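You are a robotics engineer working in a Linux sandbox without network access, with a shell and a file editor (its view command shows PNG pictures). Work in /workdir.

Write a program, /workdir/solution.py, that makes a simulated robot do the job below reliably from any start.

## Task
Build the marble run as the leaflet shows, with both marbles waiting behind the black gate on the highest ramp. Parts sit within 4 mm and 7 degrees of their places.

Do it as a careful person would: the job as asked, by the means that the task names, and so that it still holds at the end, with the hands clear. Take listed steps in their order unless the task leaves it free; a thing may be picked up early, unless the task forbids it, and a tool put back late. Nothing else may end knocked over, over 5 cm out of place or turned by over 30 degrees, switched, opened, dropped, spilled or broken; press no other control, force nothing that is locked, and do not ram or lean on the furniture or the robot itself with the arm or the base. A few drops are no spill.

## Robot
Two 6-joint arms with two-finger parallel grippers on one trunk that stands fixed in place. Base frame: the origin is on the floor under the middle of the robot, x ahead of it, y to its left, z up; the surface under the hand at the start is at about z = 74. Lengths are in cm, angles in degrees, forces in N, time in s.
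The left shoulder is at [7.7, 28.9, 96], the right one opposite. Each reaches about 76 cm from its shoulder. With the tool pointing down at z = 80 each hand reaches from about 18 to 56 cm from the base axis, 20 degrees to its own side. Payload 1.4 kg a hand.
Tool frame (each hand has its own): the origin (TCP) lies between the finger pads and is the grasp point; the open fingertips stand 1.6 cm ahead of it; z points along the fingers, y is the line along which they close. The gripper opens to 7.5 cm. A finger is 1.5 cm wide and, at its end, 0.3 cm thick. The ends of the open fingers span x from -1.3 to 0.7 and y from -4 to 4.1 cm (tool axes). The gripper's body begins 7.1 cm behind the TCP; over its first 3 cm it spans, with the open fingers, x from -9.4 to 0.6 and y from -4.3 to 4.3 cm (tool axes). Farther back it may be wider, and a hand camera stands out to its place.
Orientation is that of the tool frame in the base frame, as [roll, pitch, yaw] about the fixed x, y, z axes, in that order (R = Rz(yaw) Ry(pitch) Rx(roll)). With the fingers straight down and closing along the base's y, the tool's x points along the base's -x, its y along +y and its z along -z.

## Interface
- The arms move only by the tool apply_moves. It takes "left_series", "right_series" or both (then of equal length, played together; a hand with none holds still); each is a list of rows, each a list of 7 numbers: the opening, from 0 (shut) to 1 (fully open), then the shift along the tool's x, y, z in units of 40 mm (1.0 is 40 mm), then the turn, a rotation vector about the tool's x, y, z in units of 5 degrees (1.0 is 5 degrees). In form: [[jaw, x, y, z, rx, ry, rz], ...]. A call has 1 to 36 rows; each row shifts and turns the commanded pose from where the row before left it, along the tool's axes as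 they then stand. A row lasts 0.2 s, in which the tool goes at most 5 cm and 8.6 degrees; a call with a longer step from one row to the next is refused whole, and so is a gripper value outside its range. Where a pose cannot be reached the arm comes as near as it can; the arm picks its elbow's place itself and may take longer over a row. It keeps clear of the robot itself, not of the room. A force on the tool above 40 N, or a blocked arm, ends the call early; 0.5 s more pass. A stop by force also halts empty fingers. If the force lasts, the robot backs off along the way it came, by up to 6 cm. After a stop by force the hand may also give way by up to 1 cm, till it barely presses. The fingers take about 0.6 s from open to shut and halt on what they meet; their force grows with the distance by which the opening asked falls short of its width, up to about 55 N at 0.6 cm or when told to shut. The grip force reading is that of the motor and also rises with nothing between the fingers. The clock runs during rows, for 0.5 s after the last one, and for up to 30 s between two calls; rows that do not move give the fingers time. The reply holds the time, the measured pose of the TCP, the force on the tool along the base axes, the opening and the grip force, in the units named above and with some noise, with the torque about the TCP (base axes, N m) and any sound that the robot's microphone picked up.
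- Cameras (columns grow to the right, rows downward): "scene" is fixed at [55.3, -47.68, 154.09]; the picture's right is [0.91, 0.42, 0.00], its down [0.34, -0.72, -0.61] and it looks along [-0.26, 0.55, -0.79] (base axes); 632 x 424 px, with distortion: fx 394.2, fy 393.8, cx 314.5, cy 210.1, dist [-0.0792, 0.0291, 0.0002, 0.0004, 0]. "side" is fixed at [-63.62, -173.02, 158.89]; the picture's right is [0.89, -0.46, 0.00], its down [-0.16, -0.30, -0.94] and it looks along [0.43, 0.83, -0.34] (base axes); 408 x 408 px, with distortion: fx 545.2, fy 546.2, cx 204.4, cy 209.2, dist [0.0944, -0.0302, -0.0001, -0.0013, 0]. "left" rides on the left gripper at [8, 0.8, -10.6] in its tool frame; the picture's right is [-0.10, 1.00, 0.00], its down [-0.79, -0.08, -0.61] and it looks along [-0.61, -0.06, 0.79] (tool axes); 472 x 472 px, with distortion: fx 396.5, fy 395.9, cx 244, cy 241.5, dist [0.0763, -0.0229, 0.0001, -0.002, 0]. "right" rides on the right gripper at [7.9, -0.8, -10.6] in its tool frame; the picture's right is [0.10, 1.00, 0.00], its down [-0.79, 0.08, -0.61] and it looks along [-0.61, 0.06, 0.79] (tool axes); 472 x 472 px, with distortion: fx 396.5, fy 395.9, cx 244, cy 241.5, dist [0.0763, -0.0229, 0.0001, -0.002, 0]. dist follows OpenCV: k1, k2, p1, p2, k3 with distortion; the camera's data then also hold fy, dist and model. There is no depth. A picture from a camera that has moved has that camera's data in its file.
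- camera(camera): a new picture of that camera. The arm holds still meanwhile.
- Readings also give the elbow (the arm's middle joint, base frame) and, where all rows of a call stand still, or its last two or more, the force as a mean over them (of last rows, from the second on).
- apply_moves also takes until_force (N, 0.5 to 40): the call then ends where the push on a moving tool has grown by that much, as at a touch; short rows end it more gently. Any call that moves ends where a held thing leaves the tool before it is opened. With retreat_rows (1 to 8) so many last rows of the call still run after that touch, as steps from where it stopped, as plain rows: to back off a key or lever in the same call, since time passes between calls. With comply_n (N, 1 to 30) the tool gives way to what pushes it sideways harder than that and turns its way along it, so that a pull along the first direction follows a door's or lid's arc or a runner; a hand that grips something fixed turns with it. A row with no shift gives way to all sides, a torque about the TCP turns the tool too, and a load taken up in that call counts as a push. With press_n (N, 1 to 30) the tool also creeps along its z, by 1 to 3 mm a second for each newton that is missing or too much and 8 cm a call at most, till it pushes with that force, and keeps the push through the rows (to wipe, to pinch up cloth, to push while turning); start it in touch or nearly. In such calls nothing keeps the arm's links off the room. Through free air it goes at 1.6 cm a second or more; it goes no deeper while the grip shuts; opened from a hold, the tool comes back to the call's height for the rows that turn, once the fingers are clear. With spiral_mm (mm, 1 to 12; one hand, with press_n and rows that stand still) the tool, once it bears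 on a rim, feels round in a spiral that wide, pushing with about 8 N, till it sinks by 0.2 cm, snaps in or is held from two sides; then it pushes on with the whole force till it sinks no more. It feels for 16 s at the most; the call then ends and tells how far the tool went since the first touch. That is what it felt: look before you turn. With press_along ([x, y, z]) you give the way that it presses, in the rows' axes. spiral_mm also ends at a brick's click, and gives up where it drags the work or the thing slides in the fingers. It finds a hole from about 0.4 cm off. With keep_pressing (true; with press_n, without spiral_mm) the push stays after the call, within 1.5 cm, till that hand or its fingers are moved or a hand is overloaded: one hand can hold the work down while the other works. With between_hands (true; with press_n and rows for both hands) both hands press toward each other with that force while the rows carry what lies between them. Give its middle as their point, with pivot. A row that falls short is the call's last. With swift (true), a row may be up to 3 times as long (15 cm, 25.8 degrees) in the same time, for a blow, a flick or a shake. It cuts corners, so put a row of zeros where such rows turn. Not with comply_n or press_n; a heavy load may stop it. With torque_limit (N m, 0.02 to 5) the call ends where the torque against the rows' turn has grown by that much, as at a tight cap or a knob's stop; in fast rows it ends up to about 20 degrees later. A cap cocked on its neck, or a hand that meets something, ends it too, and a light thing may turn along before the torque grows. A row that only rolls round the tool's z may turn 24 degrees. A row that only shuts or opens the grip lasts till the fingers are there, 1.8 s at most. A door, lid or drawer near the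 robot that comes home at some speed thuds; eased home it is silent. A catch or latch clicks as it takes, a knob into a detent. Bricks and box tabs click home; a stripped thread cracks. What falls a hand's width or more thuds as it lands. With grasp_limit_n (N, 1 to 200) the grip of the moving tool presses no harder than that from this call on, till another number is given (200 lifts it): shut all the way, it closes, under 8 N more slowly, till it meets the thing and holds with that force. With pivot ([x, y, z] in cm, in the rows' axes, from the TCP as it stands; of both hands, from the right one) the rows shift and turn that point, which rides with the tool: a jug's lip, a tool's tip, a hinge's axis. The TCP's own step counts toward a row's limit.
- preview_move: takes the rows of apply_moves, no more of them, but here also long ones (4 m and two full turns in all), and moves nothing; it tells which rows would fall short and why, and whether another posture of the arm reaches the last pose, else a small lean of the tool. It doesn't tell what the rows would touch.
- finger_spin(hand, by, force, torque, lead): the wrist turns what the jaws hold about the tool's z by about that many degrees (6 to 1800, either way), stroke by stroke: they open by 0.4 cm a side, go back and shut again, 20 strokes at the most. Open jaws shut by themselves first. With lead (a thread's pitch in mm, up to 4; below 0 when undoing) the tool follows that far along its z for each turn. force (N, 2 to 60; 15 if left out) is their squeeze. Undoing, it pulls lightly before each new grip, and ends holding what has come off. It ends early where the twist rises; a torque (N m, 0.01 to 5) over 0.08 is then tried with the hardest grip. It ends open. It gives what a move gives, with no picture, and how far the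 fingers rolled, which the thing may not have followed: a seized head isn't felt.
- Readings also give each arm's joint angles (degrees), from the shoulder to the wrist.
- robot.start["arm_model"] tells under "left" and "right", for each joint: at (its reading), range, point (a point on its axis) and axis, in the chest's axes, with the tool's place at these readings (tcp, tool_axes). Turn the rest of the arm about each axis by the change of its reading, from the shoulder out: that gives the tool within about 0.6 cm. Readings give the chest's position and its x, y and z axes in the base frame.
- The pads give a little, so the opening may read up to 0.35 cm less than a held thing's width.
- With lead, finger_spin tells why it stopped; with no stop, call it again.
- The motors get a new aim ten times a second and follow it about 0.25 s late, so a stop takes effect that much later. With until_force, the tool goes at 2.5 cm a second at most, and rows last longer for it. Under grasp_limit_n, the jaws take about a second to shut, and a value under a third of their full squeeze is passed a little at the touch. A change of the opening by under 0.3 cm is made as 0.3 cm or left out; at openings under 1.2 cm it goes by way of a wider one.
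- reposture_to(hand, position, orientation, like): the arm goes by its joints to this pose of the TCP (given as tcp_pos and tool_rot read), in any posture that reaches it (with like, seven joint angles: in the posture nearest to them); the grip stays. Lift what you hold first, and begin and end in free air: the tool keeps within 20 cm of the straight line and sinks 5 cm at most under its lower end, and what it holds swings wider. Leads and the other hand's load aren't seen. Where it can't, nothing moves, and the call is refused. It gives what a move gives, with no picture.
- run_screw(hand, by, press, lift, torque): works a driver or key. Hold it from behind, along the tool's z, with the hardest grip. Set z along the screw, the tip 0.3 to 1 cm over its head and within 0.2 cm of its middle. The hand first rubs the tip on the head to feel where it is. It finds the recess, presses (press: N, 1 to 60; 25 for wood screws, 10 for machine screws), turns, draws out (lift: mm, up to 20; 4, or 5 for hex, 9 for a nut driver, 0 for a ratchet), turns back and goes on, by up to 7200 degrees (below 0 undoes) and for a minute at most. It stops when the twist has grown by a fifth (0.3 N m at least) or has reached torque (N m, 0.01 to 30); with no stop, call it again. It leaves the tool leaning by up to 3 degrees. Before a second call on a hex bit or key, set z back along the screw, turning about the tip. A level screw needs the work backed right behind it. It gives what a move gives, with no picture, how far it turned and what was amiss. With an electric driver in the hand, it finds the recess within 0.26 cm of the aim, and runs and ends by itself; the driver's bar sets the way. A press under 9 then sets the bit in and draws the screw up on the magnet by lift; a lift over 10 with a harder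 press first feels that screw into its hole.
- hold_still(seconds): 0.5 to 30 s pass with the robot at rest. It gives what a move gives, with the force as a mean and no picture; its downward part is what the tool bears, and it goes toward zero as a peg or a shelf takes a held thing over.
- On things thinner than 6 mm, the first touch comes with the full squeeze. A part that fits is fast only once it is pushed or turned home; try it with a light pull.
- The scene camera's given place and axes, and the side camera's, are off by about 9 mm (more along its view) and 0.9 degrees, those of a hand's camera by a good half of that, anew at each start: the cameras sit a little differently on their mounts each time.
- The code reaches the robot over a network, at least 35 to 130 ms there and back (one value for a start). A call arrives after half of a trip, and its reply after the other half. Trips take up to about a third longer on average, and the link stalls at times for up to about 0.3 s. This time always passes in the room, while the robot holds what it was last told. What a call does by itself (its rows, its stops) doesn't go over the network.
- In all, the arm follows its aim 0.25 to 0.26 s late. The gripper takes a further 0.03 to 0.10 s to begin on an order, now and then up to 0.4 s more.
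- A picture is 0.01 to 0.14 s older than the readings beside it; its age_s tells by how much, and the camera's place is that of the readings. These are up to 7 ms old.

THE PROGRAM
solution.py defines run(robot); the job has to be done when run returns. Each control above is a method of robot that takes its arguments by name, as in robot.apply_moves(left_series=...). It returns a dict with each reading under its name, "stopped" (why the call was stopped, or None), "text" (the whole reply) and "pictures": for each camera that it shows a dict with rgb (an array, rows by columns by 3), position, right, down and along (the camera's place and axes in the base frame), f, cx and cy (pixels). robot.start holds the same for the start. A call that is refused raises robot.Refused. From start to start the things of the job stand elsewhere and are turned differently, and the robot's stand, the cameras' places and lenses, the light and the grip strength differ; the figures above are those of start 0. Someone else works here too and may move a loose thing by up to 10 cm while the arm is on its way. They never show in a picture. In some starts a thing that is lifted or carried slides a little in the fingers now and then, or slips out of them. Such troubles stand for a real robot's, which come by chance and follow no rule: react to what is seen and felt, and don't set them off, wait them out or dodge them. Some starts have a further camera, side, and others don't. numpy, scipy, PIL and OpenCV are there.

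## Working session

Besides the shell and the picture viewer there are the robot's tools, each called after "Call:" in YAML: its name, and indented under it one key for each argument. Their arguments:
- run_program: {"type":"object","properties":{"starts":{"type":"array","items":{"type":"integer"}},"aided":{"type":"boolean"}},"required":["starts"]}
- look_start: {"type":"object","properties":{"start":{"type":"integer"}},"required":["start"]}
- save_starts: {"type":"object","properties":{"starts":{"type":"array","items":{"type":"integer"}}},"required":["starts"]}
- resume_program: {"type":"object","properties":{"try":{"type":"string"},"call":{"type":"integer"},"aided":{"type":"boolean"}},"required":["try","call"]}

Start 0 reads:
t: 0.0
left_tcp_pos: [31.79, 10.97, 96.32]
left_tool_rot: [179.3, 0.4, 179.6]
left_wrist_force: [0.5, 0.0, 0.3]
left_wrist_torque: [-0.02, -0.03, -0.03]
left_grip_width: 7.5
left_grasp_force: 0.0
left_joint angles: [32.7, 18.8, 0.0, 86.3, 74.9, 90.9, 32.2]
left_elbow: [14.8, 24.3, 121.0]
right_tcp_pos: [29.73, -15.02, 101.36]
right_tool_rot: [179.3, -0.1, -179.3]
right_wrist_force: [0.0, -0.6, -0.4]
right_wrist_torque: [0.03, 0.01, 0.01]
right_grip_width: 7.5
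right_grasp_force: 0.0
right_joint angles: [27.8, 10.5, 0.0, 85.5, 83.8, 89.3, 27.0]
right_elbow: [12.02, -26.8, 122.01]
chest position: [-0.01, -0.0, 95.98]
chest axes: [[1.0, 0.0004, 0.0], [-0.0004, 1.0, 0.0], [0.0, 0.0, 1.0]]
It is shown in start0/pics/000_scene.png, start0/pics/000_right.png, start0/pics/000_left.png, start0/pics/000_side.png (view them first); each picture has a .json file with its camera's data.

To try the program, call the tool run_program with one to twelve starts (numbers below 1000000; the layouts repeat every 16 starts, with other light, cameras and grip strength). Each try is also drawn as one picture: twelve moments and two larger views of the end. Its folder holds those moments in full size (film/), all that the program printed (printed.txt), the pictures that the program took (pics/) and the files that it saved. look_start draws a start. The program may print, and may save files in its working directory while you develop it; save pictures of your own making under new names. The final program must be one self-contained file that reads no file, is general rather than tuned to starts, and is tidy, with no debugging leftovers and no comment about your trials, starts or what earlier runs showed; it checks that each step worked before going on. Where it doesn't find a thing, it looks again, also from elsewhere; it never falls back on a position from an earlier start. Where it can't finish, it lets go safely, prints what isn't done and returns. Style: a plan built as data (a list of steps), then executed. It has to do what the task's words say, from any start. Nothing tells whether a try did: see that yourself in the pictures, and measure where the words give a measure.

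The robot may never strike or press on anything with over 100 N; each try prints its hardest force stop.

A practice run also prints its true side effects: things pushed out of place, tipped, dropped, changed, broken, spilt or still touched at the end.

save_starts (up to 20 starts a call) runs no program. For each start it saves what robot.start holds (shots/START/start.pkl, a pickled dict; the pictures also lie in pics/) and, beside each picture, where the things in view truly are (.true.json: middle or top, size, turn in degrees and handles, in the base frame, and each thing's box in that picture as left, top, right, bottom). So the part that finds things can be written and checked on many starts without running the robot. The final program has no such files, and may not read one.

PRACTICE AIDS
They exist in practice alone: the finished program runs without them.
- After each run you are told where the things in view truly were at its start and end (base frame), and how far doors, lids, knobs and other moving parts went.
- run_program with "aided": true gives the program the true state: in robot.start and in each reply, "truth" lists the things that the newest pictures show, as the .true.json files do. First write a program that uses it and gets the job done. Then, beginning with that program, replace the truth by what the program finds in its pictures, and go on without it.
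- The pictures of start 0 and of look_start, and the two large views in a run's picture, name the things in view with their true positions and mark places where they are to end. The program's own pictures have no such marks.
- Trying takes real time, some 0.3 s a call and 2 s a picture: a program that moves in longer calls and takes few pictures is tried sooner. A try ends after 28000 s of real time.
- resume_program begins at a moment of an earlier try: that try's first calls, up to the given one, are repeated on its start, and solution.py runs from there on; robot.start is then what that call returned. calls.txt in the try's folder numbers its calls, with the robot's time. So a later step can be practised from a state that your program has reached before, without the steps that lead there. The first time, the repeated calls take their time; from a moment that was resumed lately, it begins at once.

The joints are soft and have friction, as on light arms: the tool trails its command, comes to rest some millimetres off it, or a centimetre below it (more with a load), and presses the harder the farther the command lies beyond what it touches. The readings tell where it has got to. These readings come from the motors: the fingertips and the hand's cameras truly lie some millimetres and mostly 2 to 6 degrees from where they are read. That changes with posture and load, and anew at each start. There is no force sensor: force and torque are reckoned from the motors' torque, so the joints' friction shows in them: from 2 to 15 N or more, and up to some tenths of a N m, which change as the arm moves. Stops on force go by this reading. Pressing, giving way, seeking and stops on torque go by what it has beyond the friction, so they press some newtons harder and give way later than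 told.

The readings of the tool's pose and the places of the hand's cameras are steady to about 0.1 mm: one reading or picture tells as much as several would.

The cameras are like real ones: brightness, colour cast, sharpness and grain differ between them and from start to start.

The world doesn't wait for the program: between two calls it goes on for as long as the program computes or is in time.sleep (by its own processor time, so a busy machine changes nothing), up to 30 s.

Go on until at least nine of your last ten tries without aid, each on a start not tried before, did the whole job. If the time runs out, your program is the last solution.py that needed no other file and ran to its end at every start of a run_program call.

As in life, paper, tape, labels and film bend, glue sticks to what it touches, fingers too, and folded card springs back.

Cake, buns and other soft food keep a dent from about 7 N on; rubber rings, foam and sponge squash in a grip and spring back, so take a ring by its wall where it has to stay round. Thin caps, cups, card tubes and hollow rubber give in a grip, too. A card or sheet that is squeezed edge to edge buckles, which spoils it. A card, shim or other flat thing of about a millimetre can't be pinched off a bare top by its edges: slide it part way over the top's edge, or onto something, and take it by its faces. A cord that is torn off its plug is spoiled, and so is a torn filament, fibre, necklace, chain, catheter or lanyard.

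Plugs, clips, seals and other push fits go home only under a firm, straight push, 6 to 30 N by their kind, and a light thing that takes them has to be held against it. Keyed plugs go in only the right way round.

```bash
cd /workdir; ls -laR . | head -50; cat start0/pics/*.json; nproc; free -g; python3 -V
```

```text
.:
total 16
drwxr-xr-x  4 agent agent 4096 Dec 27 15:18 .
drwxr-xr-x 22 root  root  4096 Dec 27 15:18 ..
drwxr-xr-x  2 agent agent 4096 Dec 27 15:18 pics
drwxr-xr-x  3 agent agent 4096 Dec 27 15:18 start0

./pics:
total 8
drwxr-xr-x 2 agent agent 4096 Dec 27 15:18 .
drwxr-xr-x 4 agent agent 4096 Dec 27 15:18 ..

./start0:
total 12
drwxr-xr-x 3 agent agent 4096 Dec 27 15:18 .
drwxr-xr-x 4 agent agent 4096 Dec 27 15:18 ..
drwxr-xr-x 2 agent agent 4096 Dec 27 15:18 pics

./start0/pics:
total 1232
drwxr-xr-x 2 agent agent   4096 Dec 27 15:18 .
drwxr-xr-x 3 agent agent   4096 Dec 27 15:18 ..
-rw-r--r-- 1 agent agent    274 Jan  1  1970 000_left.json
-rw-r--r-- 1 agent agent 291507 Jan  1  1970 000_left.png
-rw-r--r-- 1 agent agent    274 Jan  1  1970 000_right.json
-rw-r--r-- 1 agent agent 270578 Jan  1  1970 000_right.png
-rw-r--r-- 1 agent agent    272 Jan  1  1970 000_scene.json
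-rw-r--r-- 1 agent agent 426611 Jan  1  1970 000_scene.png
-rw-r--r-- 1 agent agent    279 Jan  1  1970 000_side.json
-rw-r--r-- 1 agent agent 236384 Jan  1  1970 000_side.png
{"position": [23.67, 11.66, 106.86], "right": [0.1031, 0.9946, 0.0139], "down": [0.7808, -0.0896, 0.6183], "along": [0.6162, -0.053, -0.7858], "f": 396.5, "cx": 244.0, "cy": 241.5, "fy": 395.9, "dist": [0.0763, -0.0229, 0.0001, -0.002, 0], "model": "radial", "age_s": 0.055}{"position": [21.9, -16.04, 112.07], "right": [-0.1118, 0.9936, 0.0129], "down": [0.7863, 0.0805, 0.6126], "along": [0.6077, 0.0787, -0.7903], "f": 396.5, "cx": 244.0, "cy": 241.5, "fy": 395.9, "dist": [0.0763, -0.0229, 0.0001, -0.002, 0], "model": "radial", "age_s": 0.032}{"position": [55.3, -47.68, 154.09], "right": [0.9055, 0.4243, 0.0], "down": [0.3361, -0.7173, -0.6104], "along": [-0.259, 0.5528, -0.7921], "f": 394.2, "cx": 314.5, "cy": 210.1, "fy": 393.8, "dist": [-0.0792, 0.0291, 0.0002, 0.0004, 0], "model": "radial", "age_s": 0.087}{"position": [-63.62, -173.02, 158.89], "right": [0.8873, -0.4612, 0.0], "down": [-0.1568, -0.3016, -0.9404], "along": [0.4337, 0.8345, -0.3399], "f": 545.2, "cx": 204.4, "cy": 209.2, "fy": 546.2, "dist": [0.0944, -0.0302, -0.0001, -0.0013, 0], "model": "radial", "age_s": 0.095}2
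               total        used        free      shared  buff/cache   available
Mem:               3           0           3           0           0           3
Swap:              0           0           0
Python 3.13.15
```

View /workdir/start0/pics/000_scene.png

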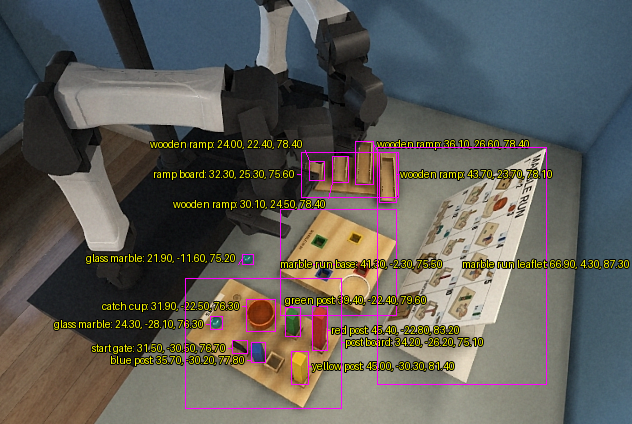

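View /workdir/start0/pics/000_right.png

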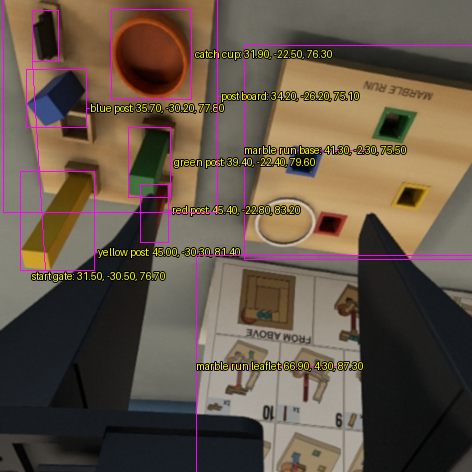

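View /workdir/start0/pics/000_left.png

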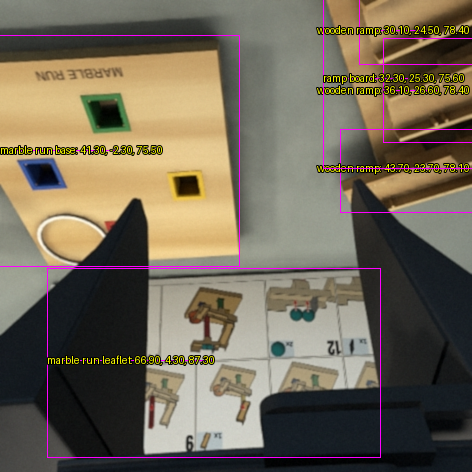

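View /workdir/start0/pics/000_side.png

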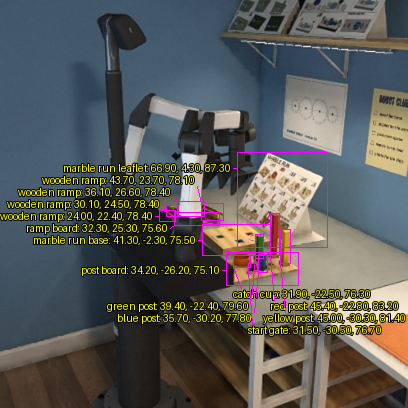

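Call:
save_starts:
  starts: [0,1,2,3,4,5,6,7,8,9,10,11,12,13,14,15]

```text
shots/0: start.pkl, pics/000_scene.true.json, pics/000_right.true.json, pics/000_left.true.json, pics/000_side.true.json
shots/1: start.pkl, pics/000_scene.true.json, pics/000_right.true.json, pics/000_left.true.json, pics/000_side.true.json
shots/2: start.pkl, pics/000_scene.true.json, pics/000_right.true.json, pics/000_left.true.json, pics/000_side.true.json
shots/3: start.pkl, pics/000_scene.true.json, pics/000_right.true.json, pics/000_left.true.json, pics/000_side.true.json
shots/4: start.pkl, pics/000_scene.true.json, pics/000_right.true.json, pics/000_left.true.json, pics/000_side.true.json
shots/5: start.pkl, pics/000_scene.true.json, pics/000_right.true.json, pics/000_left.true.json, pics/000_side.true.json
shots/6: start.pkl, pics/000_scene.true.json, pics/000_right.true.json, pics/000_left.true.json, pics/000_side.true.json
shots/7: start.pkl, pics/000_scene.true.json, pics/000_right.true.json, pics/000_left.true.json, pics/000_side.true.json
shots/8: start.pkl, pics/000_scene.true.json, pics/000_right.true.json, pics/000_left.true.json, pics/000_side.true.json
shots/9: start.pkl, pics/000_scene.true.json, pics/000_right.true.json, pics/000_left.true.json, pics/000_side.true.json
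shots/10: start.pkl, pics/000_scene.true.json, pics/000_right.true.json, pics/000_left.true.json, pics/000_side.true.json
shots/11: start.pkl, pics/000_scene.true.json, pics/000_right.true.json, pics/000_left.true.json, pics/000_side.true.json
shots/12: start.pkl, pics/000_scene.true.json, pics/000_right.true.json, pics/000_left.true.json, pics/000_side.true.json
shots/13: start.pkl, pics/000_scene.true.json, pics/000_right.true.json, pics/000_left.true.json, pics/000_side.true.json
shots/14: start.pkl, pics/000_scene.true.json, pics/000_right.true.json, pics/000_left.true.json, pics/000_side.true.json
shots/15: start.pkl, pics/000_scene.true.json, pics/000_right.true.json, pics/000_left.true.json, pics/000_side.true.json
```

```bash
cd /workdir; ls -R shots/0; cat shots/0/pics/000_scene.true.json; echo; python3 -c "
import pickle
d=pickle.load(open('shots/0/start.pkl','rb'))
for k,v in d.items():
    if k=='pictures':
        for c,p in v.items(): print(c,{a:(b if a!='rgb' else b.shape) for a,b in p.items()})
    else: print(k,':',v)
"; pip list 2>/dev/null
```

```text
shots/0:
pics
start.pkl

shots/0/pics:
000_left.json
000_left.png
000_left.true.json
000_right.json
000_right.png
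000_right.true.json
000_scene.json
000_scene.png
000_scene.true.json
000_side.json
000_side.png
000_side.true.json
{"time_s": 0.0, "things": [{"name": "marble run base", "centre": [41.3, -2.3, 75.5], "size": [20.0, 20.0, 3.0], "yaw": -94.0, "tilt": 0, "foot_top_z": [74.0, 77.0], "box": [280, 209, 396, 315]}, {"name": "catch cup", "centre": [31.9, -22.5, 76.3], "size": [5.9, 5.9, 2.8], "yaw": -93.0, "tilt": 0, "foot_top_z": [74.9, 77.7], "box": [246, 299, 275, 331]}, {"name": "red post", "centre": [45.4, -22.8, 83.2], "size": [2.0, 2.0, 16.6], "yaw": -93.0, "tilt": 0, "foot_top_z": [74.9, 91.5], "box": [312, 306, 327, 350]}, {"name": "wooden ramp", "centre": [24.0, 22.4, 78.4], "size": [12.6, 3.8, 6.5], "yaw": -71.0, "tilt": 0, "foot_top_z": [75.2, 81.7], "box": [309, 161, 324, 180]}, {"name": "yellow post", "centre": [45.0, -30.3, 81.4], "size": [2.0, 2.0, 13.0], "yaw": -93.0, "tilt": 0, "foot_top_z": [74.9, 87.9], "box": [291, 351, 308, 384]}, {"name": "wooden ramp", "centre": [30.1, 24.5, 78.4], "size": [12.6, 3.8, 6.5], "yaw": -71.0, "tilt": 0, "foot_top_z": [75.2, 81.7], "box": [332, 156, 348, 182]}, {"name": "green post", "centre": [39.4, -22.4, 79.6], "size": [2.0, 2.0, 9.4], "yaw": -93.0, "tilt": 0, "foot_top_z": [74.9, 84.3], "box": [285, 307, 300, 336]}, {"name": "wooden ramp", "centre": [36.1, 26.6, 78.4], "size": [12.6, 3.8, 6.5], "yaw": -71.0, "tilt": 0, "foot_top_z": [75.2, 81.7], "box": [355, 141, 373, 184]}, {"name": "blue post", "centre": [35.7, -30.2, 77.8], "size": [2.0, 2.0, 5.8], "yaw": 119.0, "tilt": 0, "foot_top_z": [74.9, 80.7], "box": [251, 342, 265, 362]}, {"name": "wooden ramp", "centre": [43.7, 23.7, 78.1], "size": [12.6, 3.8, 6.5], "yaw": -68.0, "tilt": 0, "foot_top_z": [74.9, 81.4], "box": [379, 152, 396, 202]}, {"name": "start gate", "centre":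 [31.5, -30.5, 76.7], "size": [0.4, 3.1, 3.7], "yaw": -93.0, "tilt": 0, "foot_top_z": [74.9, 78.6], "box": [232, 340, 247, 353]}, {"name": "glass marble", "centre": [21.9, -11.6, 75.2], "size": [2.5, 2.5, 2.5], "yaw": 93.0, "tilt": 0, "foot_top_z": [74.0, 76.5], "box": [242, 254, 253, 264]}, {"name": "glass marble", "centre": [24.3, -28.1, 76.3], "size": [2.5, 2.5, 2.5], "yaw": -93.0, "tilt": 0, "foot_top_z": [75.0, 77.5], "box": [210, 316, 222, 329]}, {"name": "ramp board", "centre": [32.3, 25.3, 75.6], "size": [16.0, 27.0, 3.2], "yaw": -71.0, "tilt": 0, "foot_top_z": [74.0, 77.2], "box": [301, 152, 398, 197]}, {"name": "post board", "centre": [34.2, -26.2, 75.1], "size": [16.0, 28.0, 2.3], "yaw": -93.0, "tilt": 0, "foot_top_z": [74.0, 76.3], "box": [185, 278, 341, 408]}, {"name": "marble run leaflet", "centre": [66.9, 4.3, 87.3], "size": [42.0, 19.3, 26.5], "yaw": -95.0, "tilt": 0, "foot_top_z": [74.0, 100.5], "box": [377, 147, 546, 384]}]}
stopped : None
text : t: 0.0
left_tcp_pos: [31.79, 10.97, 96.32]
left_tool_rot: [179.3, 0.4, 179.6]
left_wrist_force: [0.5, 0.0, 0.3]
left_wrist_torque: [-0.02, -0.03, -0.03]
left_grip_width: 7.5
left_grasp_force: 0.0
left_joint angles: [32.7, 18.8, 0.0, 86.3, 74.9, 90.9, 32.2]
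left_elbow: [14.8, 24.3, 121.0]
right_tcp_pos: [29.73, -15.02, 101.36]
right_tool_rot: [179.3, -0.1, -179.3]
right_wrist_force: [0.0, -0.6, -0.4]
right_wrist_torque: [0.03, 0.01, 0.01]
right_grip_width: 7.5
right_grasp_force: 0.0
right_joint angles: [27.8, 10.5, 0.0, 85.5, 83.8, 89.3, 27.0]
right_elbow: [12.02, -26.8, 122.01]
chest position: [-0.01, -0.0, 95.98]
chest axes: [[1.0, 0.0004, 0.0], [-0.0004, 1.0, 0.0], [0.0, 0.0, 1.0]]
t : 0.0
left_tcp_pos : [31.79, 10.97, 96.32]
left_tool_rot : [179.3, 0.4, 179.6]
left_wrist_force : [0.5, 0.0, 0.3]
left_wrist_torque : [-0.02, -0.03, -0.03]
left_grip_width : 7.5
left_grasp_force : 0.0
left_joint angles : [32.7, 18.8, 0.0, 86.3, 74.9, 90.9, 32.2]
left_elbow : [14.8, 24.3, 121.0]
right_tcp_pos : [29.73, -15.02, 101.36]
right_tool_rot : [179.3, -0.1, -179.3]
right_wrist_force : [0.0, -0.6, -0.4]
right_wrist_torque : [0.03, 0.01, 0.01]
right_grip_width : 7.5
right_grasp_force : 0.0
right_joint angles : [27.8, 10.5, 0.0, 85.5, 83.8, 89.3, 27.0]
right_elbow : [12.02, -26.8, 122.01]
chest position : [-0.01, -0.0, 95.98]
chest axes : [[1.0, 0.0004, 0.0], [-0.0004, 1.0, 0.0], [0.0, 0.0, 1.0]]
scene {'position': array([ 55.3 , -47.68, 154.09]), 'right': array([0.9055, 0.4243, 0.    ]), 'down': array([ 0.3361, -0.7173, -0.6104]), 'along': array([-0.259 ,  0.5528, -0.7921]), 'f': 394.2, 'cx': 314.5, 'cy': 210.1, 'fy': 393.8, 'dist': array([-0.0792,  0.0291,  0.0002,  0.0004,  0.    ]), 'model': 'radial', 'age_s': 0.087, 'rgb': (424, 632, 3)}
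right {'position': array([ 21.9 , -16.04, 112.07]), 'right': array([-0.1118,  0.9936,  0.0129]), 'down': array([0.7863, 0.0805, 0.6126]), 'along': array([ 0.6077,  0.0787, -0.7903]), 'f': 396.5, 'cx': 244.0, 'cy': 241.5, 'fy': 395.9, 'dist': array([ 0.0763, -0.0229,  0.0001, -0.002 ,  0.    ]), 'model': 'radial', 'age_s': 0.032, 'rgb': (472, 472, 3)}
left {'position': array([ 23.67,  11.66, 106.86]), 'right': array([0.1031, 0.9946, 0.0139]), 'down': array([ 0.7808, -0.0896,  0.6183]), 'along': array([ 0.6162, -0.053 , -0.7858]), 'f': 396.5, 'cx': 244.0, 'cy': 241.5, 'fy': 395.9, 'dist': array([ 0.0763, -0.0229,  0.0001, -0.002 ,  0.    ]), 'model': 'radial', 'age_s': 0.055, 'rgb': (472, 472, 3)}
side {'position': array([ -63.62, -173.02,  158.89]), 'right': array([ 0.8873, -0.4612,  0.    ]), 'down': array([-0.1568, -0.3016, -0.9404]), 'along': array([ 0.4337,  0.8345, -0.3399]), 'f': 545.2, 'cx': 204.4, 'cy': 209.2, 'fy': 546.2, 'dist': array([ 0.0944, -0.0302, -0.0001, -0.0013,  0.    ]), 'model': 'radial', 'age_s': 0.095, 'rgb': (408, 408, 3)}
arm_model : {'left': {'at': [32.68, 18.81, 0.0, 86.34, 74.86, 90.86, 32.24], 'range': [[-148.0, 173.0], [-88.0, 118.0], [0.0, 0.0], [2.0, 175.0], [-88.0, 88.0], [2.0, 178.0], [-118.0, 118.0]], 'point': [[6.0, 30.0, -4.09], [7.68, 28.92, 0.0], [7.68, 28.92, 0.0], [14.85, 24.32, 24.99], [36.07, 10.71, 24.38], [39.39, 8.58, 16.98], [36.1, 10.75, 13.45]], 'axis': [[0.0, 0.0, -1.0], [0.54, 0.8417, 0.0], [0.0, 0.0, 0.0], [0.54, 0.8417, 0.0], [0.54, 0.8417, 0.0], [0.8417, -0.54, -0.0002], [-0.0079, -0.0127, 0.9999]], 'slides': [False, False, False, False, False, False, False], 'tcp': [31.8, 10.95, 0.32], 'tool_axes': [[-0.9999, 0.0078, -0.0078], [0.0077, 0.9999, 0.0128], [0.0079, 0.0127, -0.9999]]}, 'right': {'at': [27.76, 10.47, 0.0,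 85.47, 83.83, 89.3, 27.04], 'range': [[-148.0, 173.0], [-88.0, 118.0], [0.0, 0.0], [2.0, 175.0], [-88.0, 88.0], [2.0, 178.0], [-118.0, 118.0]], 'point': [[6.0, -30.0, -4.09], [7.77, -29.07, 0.0], [7.77, -29.07, 0.0], [12.01, -26.83, 25.96], [34.13, -15.2, 29.39], [37.65, -13.34, 22.01], [34.15, -15.14, 18.46]], 'axis': [[0.0, 0.0, 1.0], [-0.4657, 0.8849, 0.0], [0.0, 0.0, 0.0], [-0.4657, 0.8849, 0.0], [-0.4657, 0.8849, 0.0], [-0.8849, -0.4657, -0.0039], [-0.0022, 0.0127, -0.9999]], 'slides': [False, False, False, False, False, False, False], 'tcp': [29.72, -15.03, 5.37], 'tool_axes': [[-0.9999, -0.0126, 0.0021], [-0.0125, 0.9998, 0.0127], [-0.0022, 0.0127, -0.9999]]}}
```

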